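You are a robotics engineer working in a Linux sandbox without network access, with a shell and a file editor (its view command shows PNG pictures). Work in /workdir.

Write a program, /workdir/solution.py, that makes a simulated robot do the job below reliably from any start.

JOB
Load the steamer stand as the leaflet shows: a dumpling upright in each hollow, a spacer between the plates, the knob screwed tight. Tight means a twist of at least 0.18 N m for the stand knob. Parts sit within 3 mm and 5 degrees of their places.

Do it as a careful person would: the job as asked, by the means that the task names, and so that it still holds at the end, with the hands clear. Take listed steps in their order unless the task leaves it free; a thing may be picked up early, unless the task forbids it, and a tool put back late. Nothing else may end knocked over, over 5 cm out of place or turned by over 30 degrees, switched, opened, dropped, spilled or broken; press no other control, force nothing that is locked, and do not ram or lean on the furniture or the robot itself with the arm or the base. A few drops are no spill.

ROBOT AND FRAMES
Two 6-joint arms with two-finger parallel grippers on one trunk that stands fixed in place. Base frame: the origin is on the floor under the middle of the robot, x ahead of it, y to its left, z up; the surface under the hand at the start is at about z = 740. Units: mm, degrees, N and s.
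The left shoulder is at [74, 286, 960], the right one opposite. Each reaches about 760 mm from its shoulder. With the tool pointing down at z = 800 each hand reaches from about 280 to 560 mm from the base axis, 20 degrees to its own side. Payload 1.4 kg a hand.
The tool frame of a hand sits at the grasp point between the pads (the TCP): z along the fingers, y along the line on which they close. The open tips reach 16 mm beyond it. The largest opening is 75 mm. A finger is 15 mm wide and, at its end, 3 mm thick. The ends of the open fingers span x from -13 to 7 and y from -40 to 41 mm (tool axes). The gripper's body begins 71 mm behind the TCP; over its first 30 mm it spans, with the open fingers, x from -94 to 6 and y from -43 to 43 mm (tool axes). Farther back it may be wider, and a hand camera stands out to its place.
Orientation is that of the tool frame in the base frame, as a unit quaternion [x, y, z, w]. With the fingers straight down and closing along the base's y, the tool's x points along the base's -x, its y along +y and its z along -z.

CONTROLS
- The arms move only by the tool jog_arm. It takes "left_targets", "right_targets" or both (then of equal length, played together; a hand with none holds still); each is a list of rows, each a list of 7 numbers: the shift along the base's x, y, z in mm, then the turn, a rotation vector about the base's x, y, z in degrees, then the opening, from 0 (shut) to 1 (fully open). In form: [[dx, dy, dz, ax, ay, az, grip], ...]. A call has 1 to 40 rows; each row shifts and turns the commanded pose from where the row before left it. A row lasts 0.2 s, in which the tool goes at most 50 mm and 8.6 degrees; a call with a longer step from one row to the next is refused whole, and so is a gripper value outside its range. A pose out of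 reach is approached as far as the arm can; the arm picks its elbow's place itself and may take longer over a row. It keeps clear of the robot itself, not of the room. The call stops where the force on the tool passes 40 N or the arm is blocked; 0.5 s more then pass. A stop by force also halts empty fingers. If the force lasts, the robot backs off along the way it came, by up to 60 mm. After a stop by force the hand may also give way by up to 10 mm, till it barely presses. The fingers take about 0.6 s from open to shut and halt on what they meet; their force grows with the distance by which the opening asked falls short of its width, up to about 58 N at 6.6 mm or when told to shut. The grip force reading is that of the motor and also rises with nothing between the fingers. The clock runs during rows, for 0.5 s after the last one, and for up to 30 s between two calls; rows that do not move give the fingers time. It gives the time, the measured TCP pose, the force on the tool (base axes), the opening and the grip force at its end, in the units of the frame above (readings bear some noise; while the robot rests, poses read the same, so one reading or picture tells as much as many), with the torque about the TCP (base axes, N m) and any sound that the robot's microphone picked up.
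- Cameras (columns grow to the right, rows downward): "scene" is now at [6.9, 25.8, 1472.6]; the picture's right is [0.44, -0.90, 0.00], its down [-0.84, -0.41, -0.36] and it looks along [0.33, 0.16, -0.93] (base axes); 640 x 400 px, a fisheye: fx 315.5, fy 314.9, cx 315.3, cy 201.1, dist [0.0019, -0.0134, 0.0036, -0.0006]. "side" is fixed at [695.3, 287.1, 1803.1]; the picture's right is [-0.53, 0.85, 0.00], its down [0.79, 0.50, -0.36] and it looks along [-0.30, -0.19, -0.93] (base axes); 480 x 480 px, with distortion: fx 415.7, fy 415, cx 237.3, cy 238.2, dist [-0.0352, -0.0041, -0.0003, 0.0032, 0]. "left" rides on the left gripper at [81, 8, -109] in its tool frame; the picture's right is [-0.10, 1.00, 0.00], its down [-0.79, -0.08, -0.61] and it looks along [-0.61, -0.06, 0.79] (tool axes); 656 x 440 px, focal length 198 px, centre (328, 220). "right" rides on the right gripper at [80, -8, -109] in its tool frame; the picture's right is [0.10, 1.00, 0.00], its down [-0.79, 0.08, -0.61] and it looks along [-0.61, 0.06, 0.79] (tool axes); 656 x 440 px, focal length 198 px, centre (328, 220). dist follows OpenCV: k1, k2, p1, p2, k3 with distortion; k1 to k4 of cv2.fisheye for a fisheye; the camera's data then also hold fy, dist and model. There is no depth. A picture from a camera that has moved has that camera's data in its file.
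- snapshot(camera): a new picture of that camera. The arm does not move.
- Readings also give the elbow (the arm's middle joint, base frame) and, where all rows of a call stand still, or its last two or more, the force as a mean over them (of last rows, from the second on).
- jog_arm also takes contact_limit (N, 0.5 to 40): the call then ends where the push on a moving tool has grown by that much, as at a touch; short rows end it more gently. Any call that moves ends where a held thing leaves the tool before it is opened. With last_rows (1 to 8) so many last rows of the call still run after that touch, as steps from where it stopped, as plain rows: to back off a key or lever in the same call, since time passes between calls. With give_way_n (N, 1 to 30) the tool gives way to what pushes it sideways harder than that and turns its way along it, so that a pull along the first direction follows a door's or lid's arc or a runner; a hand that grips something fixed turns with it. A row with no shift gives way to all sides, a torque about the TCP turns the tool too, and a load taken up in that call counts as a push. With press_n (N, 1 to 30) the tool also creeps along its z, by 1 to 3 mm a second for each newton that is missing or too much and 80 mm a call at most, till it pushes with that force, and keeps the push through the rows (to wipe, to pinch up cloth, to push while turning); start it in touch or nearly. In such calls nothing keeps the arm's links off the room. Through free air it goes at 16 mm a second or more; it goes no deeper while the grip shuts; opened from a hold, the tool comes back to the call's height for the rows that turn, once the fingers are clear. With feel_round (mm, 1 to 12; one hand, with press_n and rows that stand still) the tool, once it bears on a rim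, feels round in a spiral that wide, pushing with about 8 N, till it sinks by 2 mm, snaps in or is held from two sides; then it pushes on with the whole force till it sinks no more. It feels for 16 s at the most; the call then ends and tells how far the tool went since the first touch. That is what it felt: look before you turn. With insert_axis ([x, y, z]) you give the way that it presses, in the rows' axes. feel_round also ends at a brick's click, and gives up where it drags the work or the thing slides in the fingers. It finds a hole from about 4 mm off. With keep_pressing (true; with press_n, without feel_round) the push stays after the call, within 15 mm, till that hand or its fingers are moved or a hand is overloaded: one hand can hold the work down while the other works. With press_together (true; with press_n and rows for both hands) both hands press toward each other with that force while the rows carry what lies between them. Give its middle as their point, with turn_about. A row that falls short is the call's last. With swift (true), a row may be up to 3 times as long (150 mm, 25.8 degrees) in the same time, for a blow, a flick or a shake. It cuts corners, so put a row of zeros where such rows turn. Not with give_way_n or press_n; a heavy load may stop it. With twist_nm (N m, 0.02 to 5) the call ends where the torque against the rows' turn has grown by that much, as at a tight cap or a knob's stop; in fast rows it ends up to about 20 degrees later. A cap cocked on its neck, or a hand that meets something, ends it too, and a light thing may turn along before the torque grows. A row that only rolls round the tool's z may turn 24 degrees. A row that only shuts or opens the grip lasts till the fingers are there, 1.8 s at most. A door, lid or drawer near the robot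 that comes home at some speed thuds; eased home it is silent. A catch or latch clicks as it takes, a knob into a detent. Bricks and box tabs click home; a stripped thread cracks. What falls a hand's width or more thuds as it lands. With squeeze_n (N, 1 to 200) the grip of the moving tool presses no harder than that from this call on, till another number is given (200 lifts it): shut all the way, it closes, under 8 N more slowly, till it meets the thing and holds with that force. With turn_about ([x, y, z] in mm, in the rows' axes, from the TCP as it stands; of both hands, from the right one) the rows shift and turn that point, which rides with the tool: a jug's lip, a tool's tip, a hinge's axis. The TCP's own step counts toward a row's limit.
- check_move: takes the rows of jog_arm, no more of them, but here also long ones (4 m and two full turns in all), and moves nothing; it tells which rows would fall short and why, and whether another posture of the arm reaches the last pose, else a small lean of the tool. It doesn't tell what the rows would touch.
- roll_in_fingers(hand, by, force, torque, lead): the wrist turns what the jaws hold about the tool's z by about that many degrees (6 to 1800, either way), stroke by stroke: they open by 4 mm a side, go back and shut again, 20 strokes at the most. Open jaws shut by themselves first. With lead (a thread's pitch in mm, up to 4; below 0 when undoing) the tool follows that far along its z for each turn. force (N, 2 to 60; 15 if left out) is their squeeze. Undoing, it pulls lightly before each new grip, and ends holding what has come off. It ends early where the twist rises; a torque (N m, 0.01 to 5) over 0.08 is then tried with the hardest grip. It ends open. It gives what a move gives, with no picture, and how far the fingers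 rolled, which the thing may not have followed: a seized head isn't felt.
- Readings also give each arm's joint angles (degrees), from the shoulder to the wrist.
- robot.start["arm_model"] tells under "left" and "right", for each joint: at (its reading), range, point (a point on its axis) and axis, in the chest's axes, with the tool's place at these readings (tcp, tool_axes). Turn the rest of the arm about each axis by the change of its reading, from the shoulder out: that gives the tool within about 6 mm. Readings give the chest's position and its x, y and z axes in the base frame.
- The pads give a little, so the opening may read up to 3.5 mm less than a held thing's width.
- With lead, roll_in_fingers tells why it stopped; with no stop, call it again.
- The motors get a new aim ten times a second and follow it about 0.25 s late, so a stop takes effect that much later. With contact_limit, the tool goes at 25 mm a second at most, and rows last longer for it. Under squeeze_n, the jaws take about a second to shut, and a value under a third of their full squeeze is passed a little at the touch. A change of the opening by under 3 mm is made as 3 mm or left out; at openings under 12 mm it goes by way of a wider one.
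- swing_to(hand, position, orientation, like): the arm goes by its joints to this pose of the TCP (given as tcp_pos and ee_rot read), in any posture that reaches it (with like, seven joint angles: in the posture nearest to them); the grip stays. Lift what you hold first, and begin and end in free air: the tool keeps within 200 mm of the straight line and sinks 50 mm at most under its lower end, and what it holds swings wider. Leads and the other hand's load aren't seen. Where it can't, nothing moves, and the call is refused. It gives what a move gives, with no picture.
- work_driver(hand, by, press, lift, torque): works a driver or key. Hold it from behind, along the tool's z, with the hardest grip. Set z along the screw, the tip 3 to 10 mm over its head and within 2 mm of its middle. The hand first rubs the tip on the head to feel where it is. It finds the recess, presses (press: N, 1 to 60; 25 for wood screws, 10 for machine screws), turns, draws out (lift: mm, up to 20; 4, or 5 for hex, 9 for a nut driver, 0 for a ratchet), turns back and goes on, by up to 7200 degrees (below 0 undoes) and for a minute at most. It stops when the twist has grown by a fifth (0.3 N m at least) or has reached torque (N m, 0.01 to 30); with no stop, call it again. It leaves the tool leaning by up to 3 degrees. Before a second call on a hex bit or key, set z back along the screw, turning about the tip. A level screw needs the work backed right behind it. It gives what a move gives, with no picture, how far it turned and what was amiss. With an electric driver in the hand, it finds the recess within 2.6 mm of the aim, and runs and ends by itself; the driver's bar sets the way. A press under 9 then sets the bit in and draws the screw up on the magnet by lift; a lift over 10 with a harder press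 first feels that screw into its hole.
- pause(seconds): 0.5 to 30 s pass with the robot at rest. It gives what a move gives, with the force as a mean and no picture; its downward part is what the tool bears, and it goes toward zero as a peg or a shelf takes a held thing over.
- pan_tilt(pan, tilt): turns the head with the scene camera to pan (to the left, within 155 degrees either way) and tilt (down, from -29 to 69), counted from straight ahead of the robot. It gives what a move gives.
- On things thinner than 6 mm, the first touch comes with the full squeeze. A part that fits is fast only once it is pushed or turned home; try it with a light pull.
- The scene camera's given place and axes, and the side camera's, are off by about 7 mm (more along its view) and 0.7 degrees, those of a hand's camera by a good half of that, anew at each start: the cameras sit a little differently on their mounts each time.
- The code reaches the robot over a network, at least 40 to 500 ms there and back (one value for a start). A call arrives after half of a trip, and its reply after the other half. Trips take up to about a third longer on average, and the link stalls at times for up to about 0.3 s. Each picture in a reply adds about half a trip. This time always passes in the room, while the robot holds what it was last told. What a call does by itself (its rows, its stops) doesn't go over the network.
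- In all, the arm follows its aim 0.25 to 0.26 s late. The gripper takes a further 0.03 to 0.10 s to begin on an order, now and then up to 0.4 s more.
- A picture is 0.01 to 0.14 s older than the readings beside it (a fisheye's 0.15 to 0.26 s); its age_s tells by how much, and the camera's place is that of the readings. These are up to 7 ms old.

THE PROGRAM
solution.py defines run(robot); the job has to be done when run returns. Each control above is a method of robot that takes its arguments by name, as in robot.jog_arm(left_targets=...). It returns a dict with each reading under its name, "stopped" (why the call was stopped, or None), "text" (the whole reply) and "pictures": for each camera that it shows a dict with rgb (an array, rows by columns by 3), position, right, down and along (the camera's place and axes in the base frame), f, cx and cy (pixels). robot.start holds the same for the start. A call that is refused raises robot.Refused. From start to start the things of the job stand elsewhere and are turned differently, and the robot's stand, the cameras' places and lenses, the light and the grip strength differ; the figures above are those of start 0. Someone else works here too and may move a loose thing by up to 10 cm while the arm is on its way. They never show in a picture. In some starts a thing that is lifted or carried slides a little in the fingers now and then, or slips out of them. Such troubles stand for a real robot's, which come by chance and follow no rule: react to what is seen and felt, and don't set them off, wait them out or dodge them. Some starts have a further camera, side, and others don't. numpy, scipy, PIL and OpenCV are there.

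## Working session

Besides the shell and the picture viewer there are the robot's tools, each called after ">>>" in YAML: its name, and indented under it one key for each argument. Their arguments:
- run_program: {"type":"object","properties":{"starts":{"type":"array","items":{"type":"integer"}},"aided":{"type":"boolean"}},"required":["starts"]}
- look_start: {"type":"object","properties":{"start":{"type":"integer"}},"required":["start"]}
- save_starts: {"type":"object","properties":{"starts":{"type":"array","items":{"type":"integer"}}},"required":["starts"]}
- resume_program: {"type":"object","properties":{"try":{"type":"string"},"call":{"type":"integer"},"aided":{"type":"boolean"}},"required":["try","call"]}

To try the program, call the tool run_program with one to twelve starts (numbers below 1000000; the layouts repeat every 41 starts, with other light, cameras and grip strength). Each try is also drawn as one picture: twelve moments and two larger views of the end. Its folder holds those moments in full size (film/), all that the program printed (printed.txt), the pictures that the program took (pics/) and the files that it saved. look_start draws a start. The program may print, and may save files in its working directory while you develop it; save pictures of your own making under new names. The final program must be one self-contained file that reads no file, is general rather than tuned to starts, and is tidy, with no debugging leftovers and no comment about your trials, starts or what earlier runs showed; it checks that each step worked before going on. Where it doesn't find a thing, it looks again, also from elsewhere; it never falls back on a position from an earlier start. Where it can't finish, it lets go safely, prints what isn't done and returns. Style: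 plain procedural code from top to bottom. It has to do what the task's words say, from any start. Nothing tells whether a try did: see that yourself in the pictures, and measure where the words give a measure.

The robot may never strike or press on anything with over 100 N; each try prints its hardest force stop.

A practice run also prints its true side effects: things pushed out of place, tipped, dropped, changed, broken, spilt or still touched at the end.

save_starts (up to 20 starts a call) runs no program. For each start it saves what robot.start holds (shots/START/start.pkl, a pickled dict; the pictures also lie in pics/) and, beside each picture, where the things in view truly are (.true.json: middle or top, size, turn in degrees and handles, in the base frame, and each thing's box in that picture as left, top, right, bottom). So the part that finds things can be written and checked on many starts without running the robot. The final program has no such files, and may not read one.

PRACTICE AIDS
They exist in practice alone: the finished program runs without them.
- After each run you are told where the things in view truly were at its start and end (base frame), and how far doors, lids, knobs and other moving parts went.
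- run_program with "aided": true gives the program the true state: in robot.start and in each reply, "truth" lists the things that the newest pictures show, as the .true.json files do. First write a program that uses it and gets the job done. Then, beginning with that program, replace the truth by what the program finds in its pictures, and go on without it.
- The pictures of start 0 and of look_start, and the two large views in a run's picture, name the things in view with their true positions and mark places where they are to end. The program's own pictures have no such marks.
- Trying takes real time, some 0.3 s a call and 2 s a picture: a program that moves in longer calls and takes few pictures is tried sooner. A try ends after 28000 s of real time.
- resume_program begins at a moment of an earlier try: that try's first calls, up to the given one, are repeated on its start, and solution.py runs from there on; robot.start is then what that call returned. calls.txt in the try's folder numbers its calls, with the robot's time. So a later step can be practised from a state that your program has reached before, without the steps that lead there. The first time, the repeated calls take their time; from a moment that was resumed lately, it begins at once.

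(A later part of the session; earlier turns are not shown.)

>>> run_program:
  starts: [3,4,5,6,7,8,10,11,12,13,15,16]
  aided: true

```text
start 3: the program ran to its end; ended at 1480 s after 738 calls; force stops 0; side effects: none; picture: runs/029_start3/film.png
truly, at the start (base frame, mm): steamer stand middle [573.0, 194.0, 824.0], turned 125.0 degrees; steamer plate middle [396.0, 395.0, 754.0], turned -82.0 degrees; rice dumpling middle [378.0, 15.0, 764.0], turned -93.0 degrees; rice dumpling middle [374.0, -53.0, 764.0], turned -56.0 degrees; rice dumpling middle [370.0, -121.0, 764.0], turned -19.0 degrees; rice dumpling middle [366.0, -189.0, 764.0], turned 18.0 degrees; brass spacer middle [663.0, 62.0, 752.0], turned -121.0 degrees; steamer plate middle [412.0, 651.0, 754.0], turned -64.0 degrees; rice dumpling middle [445.0, 11.0, 764.0], turned -56.0 degrees; rice dumpling middle [442.0, -57.0, 764.0], turned -19.0 degrees; rice dumpling middle [438.0, -125.0, 764.0], turned 18.0 degrees; rice dumpling middle [434.0, -192.0, 764.0], turned 55.0 degrees; brass spacer middle [587.0, 32.0, 752.0], turned -102.0 degrees; steamer plate middle [580.0, 448.0, 754.0], turned -52.0 degrees; rice dumpling middle [513.0, 7.0, 764.0], turned -19.0 degrees; rice dumpling middle [509.0, -61.0, 764.0], turned 18.0 degrees
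truly, at the end (base frame, mm): steamer stand middle [382.0, 166.0, 824.0], turned 115.0 degrees; steamer plate middle [382.0, 165.0, 776.0], turned -112.0 degrees; rice dumpling middle [429.0, 182.0, 785.0], turned -54.0 degrees; rice dumpling middle [335.0, 144.0, 785.0], turned -167.0 degrees; rice dumpling middle [430.0, 183.0, 837.0], turned 11.0 degrees; rice dumpling middle [336.0, 149.0, 889.0], turned 34.0 degrees; brass spacer middle [382.0, 165.0, 854.0], turned -130.0 degrees; steamer plate middle [381.0, 165.0, 880.0], turned -114.0 degrees; rice dumpling middle [363.0, 212.0, 785.0], turned 114.0 degrees; rice dumpling middle [401.0, 119.0, 785.0], turned -98.0 degrees; rice dumpling middle [363.0, 210.0, 837.0], turned 17.0 degrees; rice dumpling middle [362.0, 209.0, 889.0], turned 105.0 degrees; brass spacer middle [382.0, 166.0, 802.0], turned -71.0 degrees; steamer plate middle [382.0, 165.0, 828.0], turned -113.0 degrees; rice dumpling middle [429.0, 182.0, 889.0], turned -30.0 degrees; rice dumpling middle [336.0, 148.0, 837.0], turned 47.0 degrees
[268 547s] Trying again: the dumpling does not sit right in its hollow.
[459 899s] Trying again: the dumpling does not sit right in its hollow.
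[736 1470s] The steamer stand is loaded and its knob is tight.
real 1262 cpu 128

start 4: the program ran to its end; ended at 1533 s after 730 calls; force stops 0; side effects: none; picture: runs/029_start4/film.png
truly, at the start (base frame, mm): steamer stand middle [373.0, 244.0, 824.0], turned -176.0 degrees; steamer plate middle [246.0, 415.0, 754.0], turned -90.0 degrees; rice dumpling middle [220.0, 64.0, 764.0], turned -96.0 degrees; rice dumpling middle [213.0, -4.0, 764.0], turned -59.0 degrees; rice dumpling middle [206.0, -71.0, 764.0], turned -22.0 degrees; rice dumpling middle [199.0, -139.0, 764.0], turned 15.0 degrees; brass spacer middle [539.0, 184.0, 752.0], turned -103.0 degrees; steamer plate middle [246.0, 615.0, 754.0], turned -70.0 degrees; rice dumpling middle [287.0, 57.0, 764.0], turned -59.0 degrees; rice dumpling middle [280.0, -11.0, 764.0], turned -22.0 degrees; rice dumpling middle [274.0, -78.0, 764.0], turned 15.0 degrees; rice dumpling middle [267.0, -146.0, 764.0], turned 52.0 degrees; brass spacer middle [475.0, 103.0, 752.0], turned 140.0 degrees; steamer plate middle [418.0, 515.0, 754.0], turned -50.0 degrees; rice dumpling middle [355.0, 50.0, 764.0], turned -22.0 degrees; rice dumpling middle [348.0, -17.0, 764.0], turned 15.0 degrees
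truly, at the end (base frame, mm): steamer stand middle [374.0, 248.0, 824.0], turned -176.0 degrees; steamer plate middle [374.0, 248.0, 776.0], turned -10.0 degrees; rice dumpling middle [334.0, 219.0, 889.0], turned -148.0 degrees; rice dumpling middle [334.0, 219.0, 837.0], turned -100.0 degrees; rice dumpling middle [416.0, 277.0, 889.0], turned 75.0 degrees; rice dumpling middle [405.0, 206.0, 889.0], turned 60.0 degrees; brass spacer middle [374.0, 248.0, 854.0], turned -84.0 degrees; steamer plate middle [374.0, 248.0, 880.0], turned -101.0 degrees; rice dumpling middle [347.0, 289.0, 785.0], turned 81.0 degrees; rice dumpling middle [405.0, 206.0, 785.0], turned 19.0 degrees; rice dumpling middle [417.0, 276.0, 837.0], turned 73.0 degrees; rice dumpling middle [405.0, 206.0, 837.0], turned -43.0 degrees; steamer plate middle [375.0, 248.0, 828.0], turned -101.0 degrees; rice dumpling middle [347.0, 290.0, 837.0], turned 98.0 degrees; rice dumpling middle [333.0, 217.0, 785.0], turned -55.0 degrees; rice dumpling middle [416.0, 275.0, 785.0], turned 52.0 degrees
[187 408s] Trying again: the spacer does not go all the way down.
[311 655s] Trying again: the left arm stopped short: stopped in row 10 (left hand): the held thing left the tool; the co
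[525 1084s] Trying again: the dumpling is not where it was.
[728 1526s] The steamer stand is loaded and its knob is tight.
real 1306 cpu 133

start 5: the program ran to its end; ended at 2701 s after 1120 calls; force stops 0; side effects: none; picture: runs/029_start5/film.png
truly, at the start (base frame, mm): steamer stand middle [493.0, 194.0, 824.0], turned -150.0 degrees; steamer plate middle [348.0, 396.0, 754.0], turned -93.0 degrees; rice dumpling middle [310.0, 48.0, 764.0], turned -92.0 degrees; rice dumpling middle [308.0, -20.0, 764.0], turned -55.0 degrees; rice dumpling middle [307.0, -88.0, 764.0], turned -18.0 degrees; rice dumpling middle [305.0, -156.0, 764.0], turned 19.0 degrees; brass spacer middle [629.0, 80.0, 752.0], turned 24.0 degrees; steamer plate middle [355.0, 610.0, 754.0], turned -67.0 degrees; rice dumpling middle [378.0, 46.0, 764.0], turned -55.0 degrees; rice dumpling middle [376.0, -22.0, 764.0], turned -18.0 degrees; rice dumpling middle [375.0, -90.0, 764.0], turned 19.0 degrees; rice dumpling middle [373.0, -158.0, 764.0], turned 56.0 degrees; brass spacer middle [556.0, 50.0, 752.0], turned 97.0 degrees; steamer plate middle [518.0, 515.0, 754.0], turned -50.0 degrees; rice dumpling middle [446.0, 44.0, 764.0], turned -18.0 degrees; rice dumpling middle [444.0, -24.0, 764.0], turned 19.0 degrees
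truly, at the end (base frame, mm): steamer stand middle [400.0, 194.0, 824.0], turned -160.0 degrees; steamer plate middle [400.0, 194.0, 776.0], turned 163.0 degrees; rice dumpling middle [425.0, 148.0, 837.0], turned -71.0 degrees; rice dumpling middle [378.0, 238.0, 785.0], turned 44.0 degrees; rice dumpling middle [377.0, 237.0, 837.0], turned 42.0 degrees; rice dumpling middle [353.0, -25.0, 757.0], turned -36.0 degrees; brass spacer middle [400.0, 194.0, 854.0], turned 3.0 degrees; steamer plate middle [400.0, 194.0, 880.0], turned -107.0 degrees; rice dumpling middle [425.0, 150.0, 785.0], turned 15.0 degrees; rice dumpling middle [445.0, 217.0, 785.0], turned 17.0 degrees; rice dumpling middle [356.0, 170.0, 785.0], turned 70.0 degrees; rice dumpling middle [447.0, 216.0, 889.0], turned 92.0 degrees; brass spacer middle [401.0, 195.0, 802.0], turned 129.0 degrees; steamer plate middle [400.0, 194.0, 828.0], turned -108.0 degrees; rice dumpling middle [446.0, 44.0, 764.0], turned -18.0 degrees; rice dumpling middle [445.0, 215.0, 837.0], turned 19.0 degrees
[113 262s] Trying again: the dumpling does not sit right in its hollow.
[411 857s] Trying again: the dumpling is not where it was.
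[446 926s] Trying again: the left arm stopped short: stopped in row 9 (left hand): the held thing left the tool; the com
[551 1192s] Trying again: no dumpling could be brought within reach.
[632 1407s] Trying again: no dumpling could be brought within reach.
[713 1624s] Trying again: no dumpling could be brought within reach.
[794 1836s] Trying again: no dumpling could be brought within reach.
[875 2053s] Trying again: no dumpling could be brought within reach.
[956 2264s] Trying again: no dumpling could be brought within reach.
[1037 2476s] Trying again: no dumpling could be brought within reach.
[1118 2692s] Giving up: no dumpling could be brought within reach. Not done: 1 x knob, 3 x dumpling, tightening the knob
real 1738 cpu 340

start 6: the program ran to its end; ended at 1394 s after 689 calls; force stops 0; side effects: none; picture: runs/029_start6/film.png
truly, at the start (base frame, mm): steamer stand middle [483.0, 22.0, 824.0], turned 177.0 degrees; steamer plate middle [364.0, 232.0, 754.0], turned -111.0 degrees; rice dumpling middle [312.0, -134.0, 764.0], turned -95.0 degrees; rice dumpling middle [306.0, -202.0, 764.0], turned -58.0 degrees; rice dumpling middle [301.0, -270.0, 764.0], turned -21.0 degrees; rice dumpling middle [296.0, -338.0, 764.0], turned 16.0 degrees; brass spacer middle [611.0, -66.0, 752.0], turned 125.0 degrees; steamer plate middle [346.0, 465.0, 754.0], turned -70.0 degrees; rice dumpling middle [380.0, -140.0, 764.0], turned -58.0 degrees; rice dumpling middle [374.0, -207.0, 764.0], turned -21.0 degrees; rice dumpling middle [369.0, -275.0, 764.0], turned 16.0 degrees; rice dumpling middle [364.0, -343.0, 764.0], turned 53.0 degrees; brass spacer middle [588.0, -145.0, 752.0], turned -53.0 degrees; steamer plate middle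 [518.0, 365.0, 754.0], turned -50.0 degrees; rice dumpling middle [447.0, -145.0, 764.0], turned -21.0 degrees; rice dumpling middle [442.0, -213.0, 764.0], turned 16.0 degrees
truly, at the end (base frame, mm): steamer stand middle [315.0, 50.0, 824.0], turned 155.0 degrees; steamer plate middle [314.0, 50.0, 776.0], turned -49.0 degrees; rice dumpling middle [366.0, 45.0, 889.0], turned -86.0 degrees; rice dumpling middle [265.0, 55.0, 785.0], turned 42.0 degrees; rice dumpling middle [318.0, 102.0, 837.0], turned 18.0 degrees; rice dumpling middle [319.0, 102.0, 889.0], turned 32.0 degrees; brass spacer middle [314.0, 50.0, 802.0], turned 116.0 degrees; steamer plate middle [314.0, 49.0, 828.0], turned -49.0 degrees; rice dumpling middle [319.0, 101.0, 785.0], turned 21.0 degrees; rice dumpling middle [313.0, -1.0, 785.0], turned -24.0 degrees; rice dumpling middle [264.0, 53.0, 837.0], turned 133.0 degrees; rice dumpling middle [366.0, 47.0, 837.0], turned 32.0 degrees; brass spacer middle [314.0, 50.0, 854.0], turned -22.0 degrees; steamer plate middle [314.0, 50.0, 880.0], turned -140.0 degrees; rice dumpling middle [265.0, 57.0, 889.0], turned 7.0 degrees; rice dumpling middle [366.0, 45.0, 785.0], turned -46.0 degrees
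[142 316s] Trying again: the dumpling is not where it was.
[687 1386s] The steamer stand is loaded and its knob is tight.
real 1229 cpu 137

start 7: the program ran to its end; ended at 1402 s after 736 calls; force stops 0; side effects: none; picture: runs/029_start7/film.png
truly, at the start (base frame, mm): steamer stand middle [486.0, 96.0, 824.0], turned -76.0 degrees; steamer plate middle [383.0, 283.0, 754.0], turned -83.0 degrees; rice dumpling middle [305.0, -74.0, 764.0], turned -93.0 degrees; rice dumpling middle [301.0, -142.0, 764.0], turned -56.0 degrees; rice dumpling middle [298.0, -210.0, 764.0], turned -19.0 degrees; rice dumpling middle [294.0, -278.0, 764.0], turned 18.0 degrees; brass spacer middle [608.0, 63.0, 752.0], turned -111.0 degrees; steamer plate middle [393.0, 538.0, 754.0], turned -87.0 degrees; rice dumpling middle [373.0, -78.0, 764.0], turned -56.0 degrees; rice dumpling middle [369.0, -146.0, 764.0], turned -19.0 degrees; rice dumpling middle [366.0, -214.0, 764.0], turned 18.0 degrees; rice dumpling middle [362.0, -282.0, 764.0], turned 55.0 degrees; brass spacer middle [618.0, -61.0, 752.0], turned -89.0 degrees; steamer plate middle [518.0, 415.0, 754.0], turned -50.0 degrees; rice dumpling middle [441.0, -82.0, 764.0], turned -19.0 degrees; rice dumpling middle [437.0, -149.0, 764.0], turned 18.0 degrees
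truly, at the end (base frame, mm): steamer stand middle [327.0, 83.0, 824.0], turned -87.0 degrees; steamer plate middle [326.0, 83.0, 776.0], turned -41.0 degrees; rice dumpling middle [323.0, 132.0, 785.0], turned 4.0 degrees; rice dumpling middle [332.0, 33.0, 785.0], turned -128.0 degrees; rice dumpling middle [325.0, 132.0, 837.0], turned -2.0 degrees; rice dumpling middle [326.0, 134.0, 889.0], turned 24.0 degrees; brass spacer middle [327.0, 83.0, 802.0], turned -110.0 degrees; steamer plate middle [327.0, 82.0, 880.0], turned -132.0 degrees; rice dumpling middle [278.0, 80.0, 785.0], turned 3.0 degrees; rice dumpling middle [378.0, 87.0, 785.0], turned -21.0 degrees; rice dumpling middle [278.0, 81.0, 837.0], turned 137.0 degrees; rice dumpling middle [379.0, 86.0, 889.0], turned 44.0 degrees; steamer plate middle [327.0, 82.0, 828.0], turned -133.0 degrees; rice dumpling middle [330.0, 32.0, 889.0], turned -61.0 degrees; rice dumpling middle [377.0, 83.0, 837.0], turned 37.0 degrees; rice dumpling middle [330.0, 33.0, 837.0], turned 3.0 degrees
[246 468s] Trying again: the dumpling is not where it was.
[272 510s] Trying again: the dumpling does not sit right in its hollow.
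[317 598s] Trying again: the dumpling does not sit right in its hollow.
[734 1392s] The steamer stand is loaded and its knob is tight.
real 1252 cpu 137

start 8: the program ran to its end; ended at 1404 s after 782 calls; force stops 0; side effects: none; picture: runs/029_start8/film.png
truly, at the start (base frame, mm): steamer stand middle [468.0, 92.0, 824.0], turned 7.0 degrees; steamer plate middle [271.0, 275.0, 754.0], turned -91.0 degrees; rice dumpling middle [274.0, -70.0, 764.0], turned -89.0 degrees; rice dumpling middle [275.0, -138.0, 764.0], turned -52.0 degrees; rice dumpling middle [276.0, -206.0, 764.0], turned -15.0 degrees; rice dumpling middle [278.0, -274.0, 764.0], turned 22.0 degrees; brass spacer middle [584.0, -35.0, 752.0], turned -11.0 degrees; steamer plate middle [331.0, 512.0, 754.0], turned -73.0 degrees; rice dumpling middle [342.0, -69.0, 764.0], turned -52.0 degrees; rice dumpling middle [343.0, -137.0, 764.0], turned -15.0 degrees; rice dumpling middle [344.0, -205.0, 764.0], turned 22.0 degrees; rice dumpling middle [346.0, -273.0, 764.0], turned 59.0 degrees; brass spacer middle [615.0, -98.0, 752.0], turned -116.0 degrees; steamer plate middle [463.0, 346.0, 754.0], turned -27.0 degrees; rice dumpling middle [410.0, -67.0, 764.0], turned -15.0 degrees; rice dumpling middle [411.0, -135.0, 764.0], turned 22.0 degrees
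truly, at the end (base frame, mm): steamer stand middle [333.0, 81.0, 824.0], turned -5.0 degrees; steamer plate middle [333.0, 81.0, 776.0], turned 139.0 degrees; rice dumpling middle [383.0, 83.0, 837.0], turned -103.0 degrees; rice dumpling middle [330.0, 131.0, 785.0], turned -33.0 degrees; rice dumpling middle [335.0, 31.0, 837.0], turned -78.0 degrees; rice dumpling middle [336.0, 32.0, 889.0], turned 39.0 degrees; brass spacer middle [333.0, 81.0, 802.0], turned -16.0 degrees; steamer plate middle [333.0, 80.0, 880.0], turned -42.0 degrees; rice dumpling middle [338.0, 30.0, 785.0], turned -24.0 degrees; rice dumpling middle [383.0, 85.0, 785.0], turned -17.0 degrees; rice dumpling middle [283.0, 77.0, 837.0], turned 139.0 degrees; rice dumpling middle [284.0, 76.0, 889.0], turned 28.0 degrees; brass spacer middle [333.0, 80.0, 854.0], turned -89.0 degrees; steamer plate middle [333.0, 80.0, 828.0], turned -42.0 degrees; rice dumpling middle [331.0, 131.0, 837.0], turned 72.0 degrees; rice dumpling middle [285.0, 78.0, 785.0], turned 140.0 degrees
[246 474s] Trying again: the dumpling is not where it was.
[268 507s] Trying again: the dumpling does not sit right in its hollow.
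[452 818s] Trying again: the dumpling does not sit right in its hollow.
[780 1395s] The steamer stand is loaded and its knob is tight.
real 1289 cpu 129

start 10: the program ran to its end; ended at 1641 s after 788 calls; force stops 0; side effects: steam dumpling broken; picture: runs/029_start10/film.png
truly, at the start (base frame, mm): steamer stand middle [456.0, 175.0, 824.0], turned -109.0 degrees; steamer plate middle [296.0, 365.0, 754.0], turned -90.0 degrees; rice dumpling middle [230.0, 17.0, 764.0], turned -91.0 degrees; rice dumpling middle [229.0, -51.0, 764.0], turned -54.0 degrees; rice dumpling middle [228.0, -119.0, 764.0], turned -17.0 degrees; rice dumpling middle [227.0, -187.0, 764.0], turned 20.0 degrees; brass spacer middle [465.0, 1.0, 752.0], turned -50.0 degrees; steamer plate middle [365.0, 614.0, 754.0], turned -69.0 degrees; rice dumpling middle [298.0, 16.0, 764.0], turned -54.0 degrees; rice dumpling middle [297.0, -52.0, 764.0], turned -17.0 degrees; rice dumpling middle [296.0, -120.0, 764.0], turned 20.0 degrees; rice dumpling middle [295.0, -188.0, 764.0], turned 57.0 degrees; brass spacer middle [612.0, -39.0, 752.0], turned -69.0 degrees; steamer plate middle [468.0, 465.0, 754.0], turned -50.0 degrees; rice dumpling middle [366.0, 15.0, 764.0], turned -17.0 degrees; rice dumpling middle [365.0, -53.0, 764.0], turned 20.0 degrees
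truly, at the end (base frame, mm): steamer stand middle [380.0, 174.0, 824.0], turned -108.0 degrees; steamer plate middle [379.0, 174.0, 776.0], turned -20.0 degrees; rice dumpling middle [335.0, 152.0, 837.0], turned -150.0 degrees; rice dumpling middle [402.0, 129.0, 837.0], turned -26.0 degrees; rice dumpling middle [360.0, 219.0, 889.0], turned 4.0 degrees; rice dumpling middle [336.0, 153.0, 889.0], turned 82.0 degrees; brass spacer middle [379.0, 175.0, 802.0], turned -7.0 degrees; steamer plate middle [380.0, 174.0, 880.0], turned -111.0 degrees; rice dumpling middle [359.0, 219.0, 785.0], turned 63.0 degrees; rice dumpling middle [333.0, 151.0, 785.0], turned -68.0 degrees; rice dumpling middle [426.0, 196.0, 837.0], turned 71.0 degrees; rice dumpling middle [428.0, 194.0, 889.0], turned 130.0 degrees; brass spacer middle [379.0, 175.0, 854.0], turned -39.0 degrees; steamer plate middle [379.0, 174.0, 828.0], turned -110.0 degrees; rice dumpling middle [426.0, 195.0, 785.0], turned 101.0 degrees; rice dumpling middle [402.0, 129.0, 785.0], turned -10.0 degrees
[167 377s] Trying again: the left arm stopped short: stopped in row 8 (left hand): the held thing left the tool; the com
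[234 510s] Trying again: the spacer does not go all the way down.
[452 951s] Trying again: the dumpling does not sit right in its hollow.
[579 1198s] Trying again: the knob keeps missing the rod.
[786 1634s] The steamer stand is loaded and its knob is tight.
real 1375 cpu 121

start 11: the program ran to its end; ended at 1315 s after 674 calls; force stops 0; side effects: none; picture: runs/029_start11/film.png
truly, at the start (base frame, mm): steamer stand middle [538.0, 66.0, 824.0], turned -116.0 degrees; steamer plate middle [335.0, 180.0, 754.0], turned -93.0 degrees; rice dumpling middle [301.0, -147.0, 764.0], turned -91.0 degrees; rice dumpling middle [300.0, -215.0, 764.0], turned -54.0 degrees; rice dumpling middle [299.0, -283.0, 764.0], turned -17.0 degrees; rice dumpling middle [298.0, -351.0, 764.0], turned 20.0 degrees; brass spacer middle [518.0, -176.0, 752.0], turned -62.0 degrees; steamer plate middle [421.0, 477.0, 754.0], turned -76.0 degrees; rice dumpling middle [369.0, -148.0, 764.0], turned -54.0 degrees; rice dumpling middle [368.0, -216.0, 764.0], turned -17.0 degrees; rice dumpling middle [367.0, -284.0, 764.0], turned 20.0 degrees; rice dumpling middle [366.0, -352.0, 764.0], turned 57.0 degrees; brass spacer middle [582.0, -135.0, 752.0], turned 122.0 degrees; steamer plate middle [518.0, 315.0, 754.0], turned -50.0 degrees; rice dumpling middle [437.0, -149.0, 764.0], turned -17.0 degrees; rice dumpling middle [436.0, -217.0, 764.0], turned 20.0 degrees
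truly, at the end (base frame, mm): steamer stand middle [302.0, -21.0, 824.0], turned -135.0 degrees; steamer plate middle [302.0, -21.0, 776.0], turned -41.0 degrees; rice dumpling middle [254.0, -22.0, 889.0], turned -29.0 degrees; rice dumpling middle [254.0, -24.0, 785.0], turned 37.0 degrees; rice dumpling middle [352.0, -17.0, 837.0], turned 13.0 degrees; rice dumpling middle [353.0, -17.0, 889.0], turned 15.0 degrees; brass spacer middle [303.0, -20.0, 802.0], turned -63.0 degrees; steamer plate middle [302.0, -21.0, 880.0], turned -132.0 degrees; rice dumpling middle [301.0, 29.0, 785.0], turned -73.0 degrees; rice dumpling middle [307.0, -72.0, 785.0], turned -68.0 degrees; rice dumpling middle [301.0, 29.0, 837.0], turned 70.0 degrees; rice dumpling middle [306.0, -71.0, 837.0], turned 97.0 degrees; brass spacer middle [302.0, -21.0, 854.0], turned 153.0 degrees; steamer plate middle [302.0, -21.0, 828.0], turned -131.0 degrees; rice dumpling middle [300.0, 30.0, 889.0], turned 12.0 degrees; rice dumpling middle [353.0, -17.0, 785.0], turned 50.0 degrees
[442 863s] Trying again: the right arm stopped short: stopped in row 8 (right hand): the held thing left the tool; the c
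[672 1307s] The steamer stand is loaded and its knob is tight.
real 1206 cpu 126

start 12: the program ran to its end; ended at 1633 s after 773 calls; force stops 0; side effects: steam dumpling broken; picture: runs/029_start12/film.png
truly, at the start (base frame, mm): steamer stand middle [487.0, 166.0, 824.0], turned -63.0 degrees; steamer plate middle [346.0, 365.0, 754.0], turned -90.0 degrees; rice dumpling middle [321.0, -25.0, 764.0], turned -95.0 degrees; rice dumpling middle [316.0, -93.0, 764.0], turned -58.0 degrees; rice dumpling middle [310.0, -161.0, 764.0], turned -21.0 degrees; rice dumpling middle [305.0, -229.0, 764.0], turned 16.0 degrees; brass spacer middle [634.0, 38.0, 752.0], turned -92.0 degrees; steamer plate middle [399.0, 606.0, 754.0], turned -65.0 degrees; rice dumpling middle [389.0, -31.0, 764.0], turned -58.0 degrees; rice dumpling middle [384.0, -99.0, 764.0], turned -21.0 degrees; rice dumpling middle [378.0, -166.0, 764.0], turned 16.0 degrees; rice dumpling middle [373.0, -234.0, 764.0], turned 53.0 degrees; brass spacer middle [563.0, -22.0, 752.0], turned -85.0 degrees; steamer plate middle [558.0, 405.0, 754.0], turned -52.0 degrees; rice dumpling middle [457.0, -36.0, 764.0], turned -21.0 degrees; rice dumpling middle [451.0, -104.0, 764.0], turned 16.0 degrees
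truly, at the end (base frame, mm): steamer stand middle [335.0, 129.0, 824.0], turned -75.0 degrees; steamer plate middle [335.0, 128.0, 776.0], turned -34.0 degrees; rice dumpling middle [285.0, 118.0, 785.0], turned -156.0 degrees; rice dumpling middle [346.0, 79.0, 785.0], turned -60.0 degrees; rice dumpling middle [285.0, 118.0, 837.0], turned 116.0 degrees; rice dumpling middle [287.0, 122.0, 889.0], turned 34.0 degrees; brass spacer middle [335.0, 128.0, 854.0], turned -96.0 degrees; steamer plate middle [335.0, 128.0, 880.0], turned -126.0 degrees; rice dumpling middle [325.0, 178.0, 785.0], turned 52.0 degrees; rice dumpling middle [386.0, 137.0, 785.0], turned 18.0 degrees; rice dumpling middle [345.0, 78.0, 837.0], turned -56.0 degrees; rice dumpling middle [328.0, 176.0, 889.0], turned 89.0 degrees; steamer plate middle [335.0, 128.0, 828.0], turned -124.0 degrees; rice dumpling middle [384.0, 138.0, 837.0], turned 85.0 degrees; rice dumpling middle [326.0, 176.0, 837.0], turned -15.0 degrees; rice dumpling middle [385.0, 135.0, 889.0], turned 79.0 degrees
[129 296s] Trying again: the dumpling does not sit right in its hollow.
[316 662s] Trying again: the dumpling does not sit right in its hollow.
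[396 842s] Trying again: the plate is not where it was.
[459 964s] Trying again: the dumpling does not sit right in its hollow.
[502 1042s] Trying again: the dumpling does not sit right in its hollow.
[578 1188s] Trying again: the right arm cannot reach [334. 126. 961.].
[581 1192s] Trying again: the right arm cannot reach [335. 126. 961.].
[771 1626s] The steamer stand is loaded and its knob is tight.
real 1363 cpu 136

start 13: the program ran to its end; ended at 1332 s after 682 calls; force stops 0; side effects: none; picture: runs/029_start13/film.png
truly, at the start (base frame, mm): steamer stand middle [578.0, 107.0, 824.0], turned -16.0 degrees; steamer plate middle [384.0, 249.0, 754.0], turned -90.0 degrees; rice dumpling middle [329.0, -93.0, 764.0], turned -88.0 degrees; rice dumpling middle [332.0, -161.0, 764.0], turned -51.0 degrees; rice dumpling middle [335.0, -229.0, 764.0], turned -14.0 degrees; rice dumpling middle [337.0, -297.0, 764.0], turned 23.0 degrees; brass spacer middle [610.0, -41.0, 752.0], turned -137.0 degrees; steamer plate middle [401.0, 468.0, 754.0], turned -71.0 degrees; rice dumpling middle [397.0, -91.0, 764.0], turned -51.0 degrees; rice dumpling middle [400.0, -158.0, 764.0], turned -14.0 degrees; rice dumpling middle [403.0, -226.0, 764.0], turned 23.0 degrees; rice dumpling middle [405.0, -294.0, 764.0], turned 60.0 degrees; brass spacer middle [595.0, -144.0, 752.0], turned -116.0 degrees; steamer plate middle [568.0, 365.0, 754.0], turned -50.0 degrees; rice dumpling middle [465.0, -88.0, 764.0], turned -14.0 degrees; rice dumpling middle [468.0, -156.0, 764.0], turned 23.0 degrees
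truly, at the end (base frame, mm): steamer stand middle [351.0, 71.0, 824.0], turned -37.0 degrees; steamer plate middle [350.0, 70.0, 776.0], turned -130.0 degrees; rice dumpling middle [402.0, 74.0, 837.0], turned -171.0 degrees; rice dumpling middle [346.0, 118.0, 785.0], turned 39.0 degrees; rice dumpling middle [345.0, 121.0, 837.0], turned 134.0 degrees; rice dumpling middle [347.0, 122.0, 889.0], turned 51.0 degrees; brass spacer middle [351.0, 70.0, 802.0], turned -154.0 degrees; steamer plate middle [351.0, 70.0, 880.0], turned -131.0 degrees; rice dumpling middle [400.0, 76.0, 785.0], turned -92.0 degrees; rice dumpling middle [300.0, 65.0, 785.0], turned 105.0 degrees; rice dumpling middle [301.0, 68.0, 837.0], turned 152.0 degrees; rice dumpling middle [401.0, 76.0, 889.0], turned 38.0 degrees; brass spacer middle [351.0, 71.0, 854.0], turned -88.0 degrees; steamer plate middle [351.0, 70.0, 828.0], turned -130.0 degrees; rice dumpling middle [355.0, 22.0, 889.0], turned 3.0 degrees; rice dumpling middle [356.0, 19.0, 785.0], turned -28.0 degrees
[680 1324s] The steamer stand is loaded and its knob is tight.
real 1228 cpu 141

start 15: the program ran to its end; ended at 1514 s after 704 calls; force stops 0; side effects: none; picture: runs/029_start15/film.png
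truly, at the start (base frame, mm): steamer stand middle [522.0, 154.0, 824.0], turned -97.0 degrees; steamer plate middle [414.0, 344.0, 754.0], turned -90.0 degrees; rice dumpling middle [335.0, 6.0, 764.0], turned -86.0 degrees; rice dumpling middle [340.0, -62.0, 764.0], turned -49.0 degrees; rice dumpling middle [345.0, -129.0, 764.0], turned -12.0 degrees; rice dumpling middle [350.0, -197.0, 764.0], turned 25.0 degrees; brass spacer middle [667.0, 9.0, 752.0], turned 166.0 degrees; steamer plate middle [429.0, 603.0, 754.0], turned -69.0 degrees; rice dumpling middle [402.0, 11.0, 764.0], turned -49.0 degrees; rice dumpling middle [407.0, -56.0, 764.0], turned -12.0 degrees; rice dumpling middle [413.0, -124.0, 764.0], turned 25.0 degrees; rice dumpling middle [418.0, -192.0, 764.0], turned 62.0 degrees; brass spacer middle [561.0, 11.0, 752.0], turned -69.0 degrees; steamer plate middle [598.0, 493.0, 754.0], turned -49.0 degrees; rice dumpling middle [470.0, 16.0, 764.0], turned -12.0 degrees; rice dumpling middle [475.0, -51.0, 764.0], turned 25.0 degrees
truly, at the end (base frame, mm): steamer stand middle [366.0, 152.0, 824.0], turned -109.0 degrees; steamer plate middle [366.0, 152.0, 776.0], turned -117.0 degrees; rice dumpling middle [351.0, 198.0, 785.0], turned 13.0 degrees; rice dumpling middle [318.0, 134.0, 785.0], turned -130.0 degrees; rice dumpling middle [320.0, 138.0, 837.0], turned 34.0 degrees; rice dumpling middle [318.0, 140.0, 889.0], turned 31.0 degrees; brass spacer middle [366.0, 152.0, 854.0], turned 166.0 degrees; steamer plate middle [365.0, 152.0, 880.0], turned -118.0 degrees; rice dumpling middle [415.0, 167.0, 785.0], turned -11.0 degrees; rice dumpling middle [384.0, 104.0, 785.0], turned -73.0 degrees; rice dumpling middle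 [380.0, 106.0, 837.0], turned 84.0 degrees; rice dumpling middle [353.0, 199.0, 889.0], turned 111.0 degrees; brass spacer middle [365.0, 151.0, 802.0], turned -52.0 degrees; steamer plate middle [366.0, 152.0, 828.0], turned -118.0 degrees; rice dumpling middle [415.0, 165.0, 837.0], turned -4.0 degrees; rice dumpling middle [352.0, 198.0, 837.0], turned -16.0 degrees
[417 881s] Trying again: the dumpling does not sit right in its hollow.
[702 1506s] The steamer stand is loaded and its knob is tight.
real 1289 cpu 118

start 16: the program ran to its end; ended at 1687 s after 842 calls; force stops 0; side effects: steam dumpling broken; picture: runs/029_start16/film.png
truly, at the start (base frame, mm): steamer stand middle [528.0, 138.0, 824.0], turned -106.0 degrees; steamer plate middle [396.0, 315.0, 754.0], turned -90.0 degrees; rice dumpling middle [342.0, -45.0, 764.0], turned -89.0 degrees; rice dumpling middle [343.0, -113.0, 764.0], turned -52.0 degrees; rice dumpling middle [344.0, -181.0, 764.0], turned -15.0 degrees; rice dumpling middle [344.0, -249.0, 764.0], turned 22.0 degrees; brass spacer middle [659.0, -41.0, 752.0], turned -108.0 degrees; steamer plate middle [438.0, 572.0, 754.0], turned -52.0 degrees; rice dumpling middle [410.0, -45.0, 764.0], turned -52.0 degrees; rice dumpling middle [411.0, -113.0, 764.0], turned -15.0 degrees; rice dumpling middle [412.0, -181.0, 764.0], turned 22.0 degrees; rice dumpling middle [412.0, -249.0, 764.0], turned 59.0 degrees; brass spacer middle [572.0, -119.0, 752.0], turned -66.0 degrees; steamer plate middle [587.0, 385.0, 754.0], turned -50.0 degrees; rice dumpling middle [478.0, -44.0, 764.0], turned -15.0 degrees; rice dumpling middle [479.0, -112.0, 764.0], turned 22.0 degrees
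truly, at the end (base frame, mm): steamer stand middle [366.0, 106.0, 824.0], turned -117.0 degrees; steamer plate middle [366.0, 106.0, 776.0], turned 146.0 degrees; rice dumpling middle [358.0, 155.0, 785.0], turned 14.0 degrees; rice dumpling middle [417.0, 115.0, 785.0], turned -103.0 degrees; rice dumpling middle [356.0, 152.0, 837.0], turned -47.0 degrees; rice dumpling middle [317.0, 99.0, 889.0], turned 40.0 degrees; brass spacer middle [365.0, 106.0, 854.0], turned -110.0 degrees; steamer plate middle [366.0, 106.0, 880.0], turned -126.0 degrees; rice dumpling middle [376.0, 57.0, 785.0], turned 36.0 degrees; rice dumpling middle [315.0, 97.0, 785.0], turned 94.0 degrees; rice dumpling middle [317.0, 97.0, 837.0], turned 158.0 degrees; rice dumpling middle [415.0, 115.0, 889.0], turned 86.0 degrees; brass spacer middle [365.0, 106.0, 802.0], turned -18.0 degrees; steamer plate middle [365.0, 106.0, 828.0], turned -125.0 degrees; rice dumpling middle [357.0, 153.0, 889.0], turned -31.0 degrees; rice dumpling middle [415.0, 113.0, 837.0], turned -79.0 degrees
[115 260s] Trying again: the dumpling does not sit right in its hollow.
[281 580s] Trying again: the dumpling does not sit right in its hollow.
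[473 977s] Trying again: the dumpling does not sit right in its hollow.
[840 1678s] The steamer stand is loaded and its knob is tight.
real 1478 cpu 132
```

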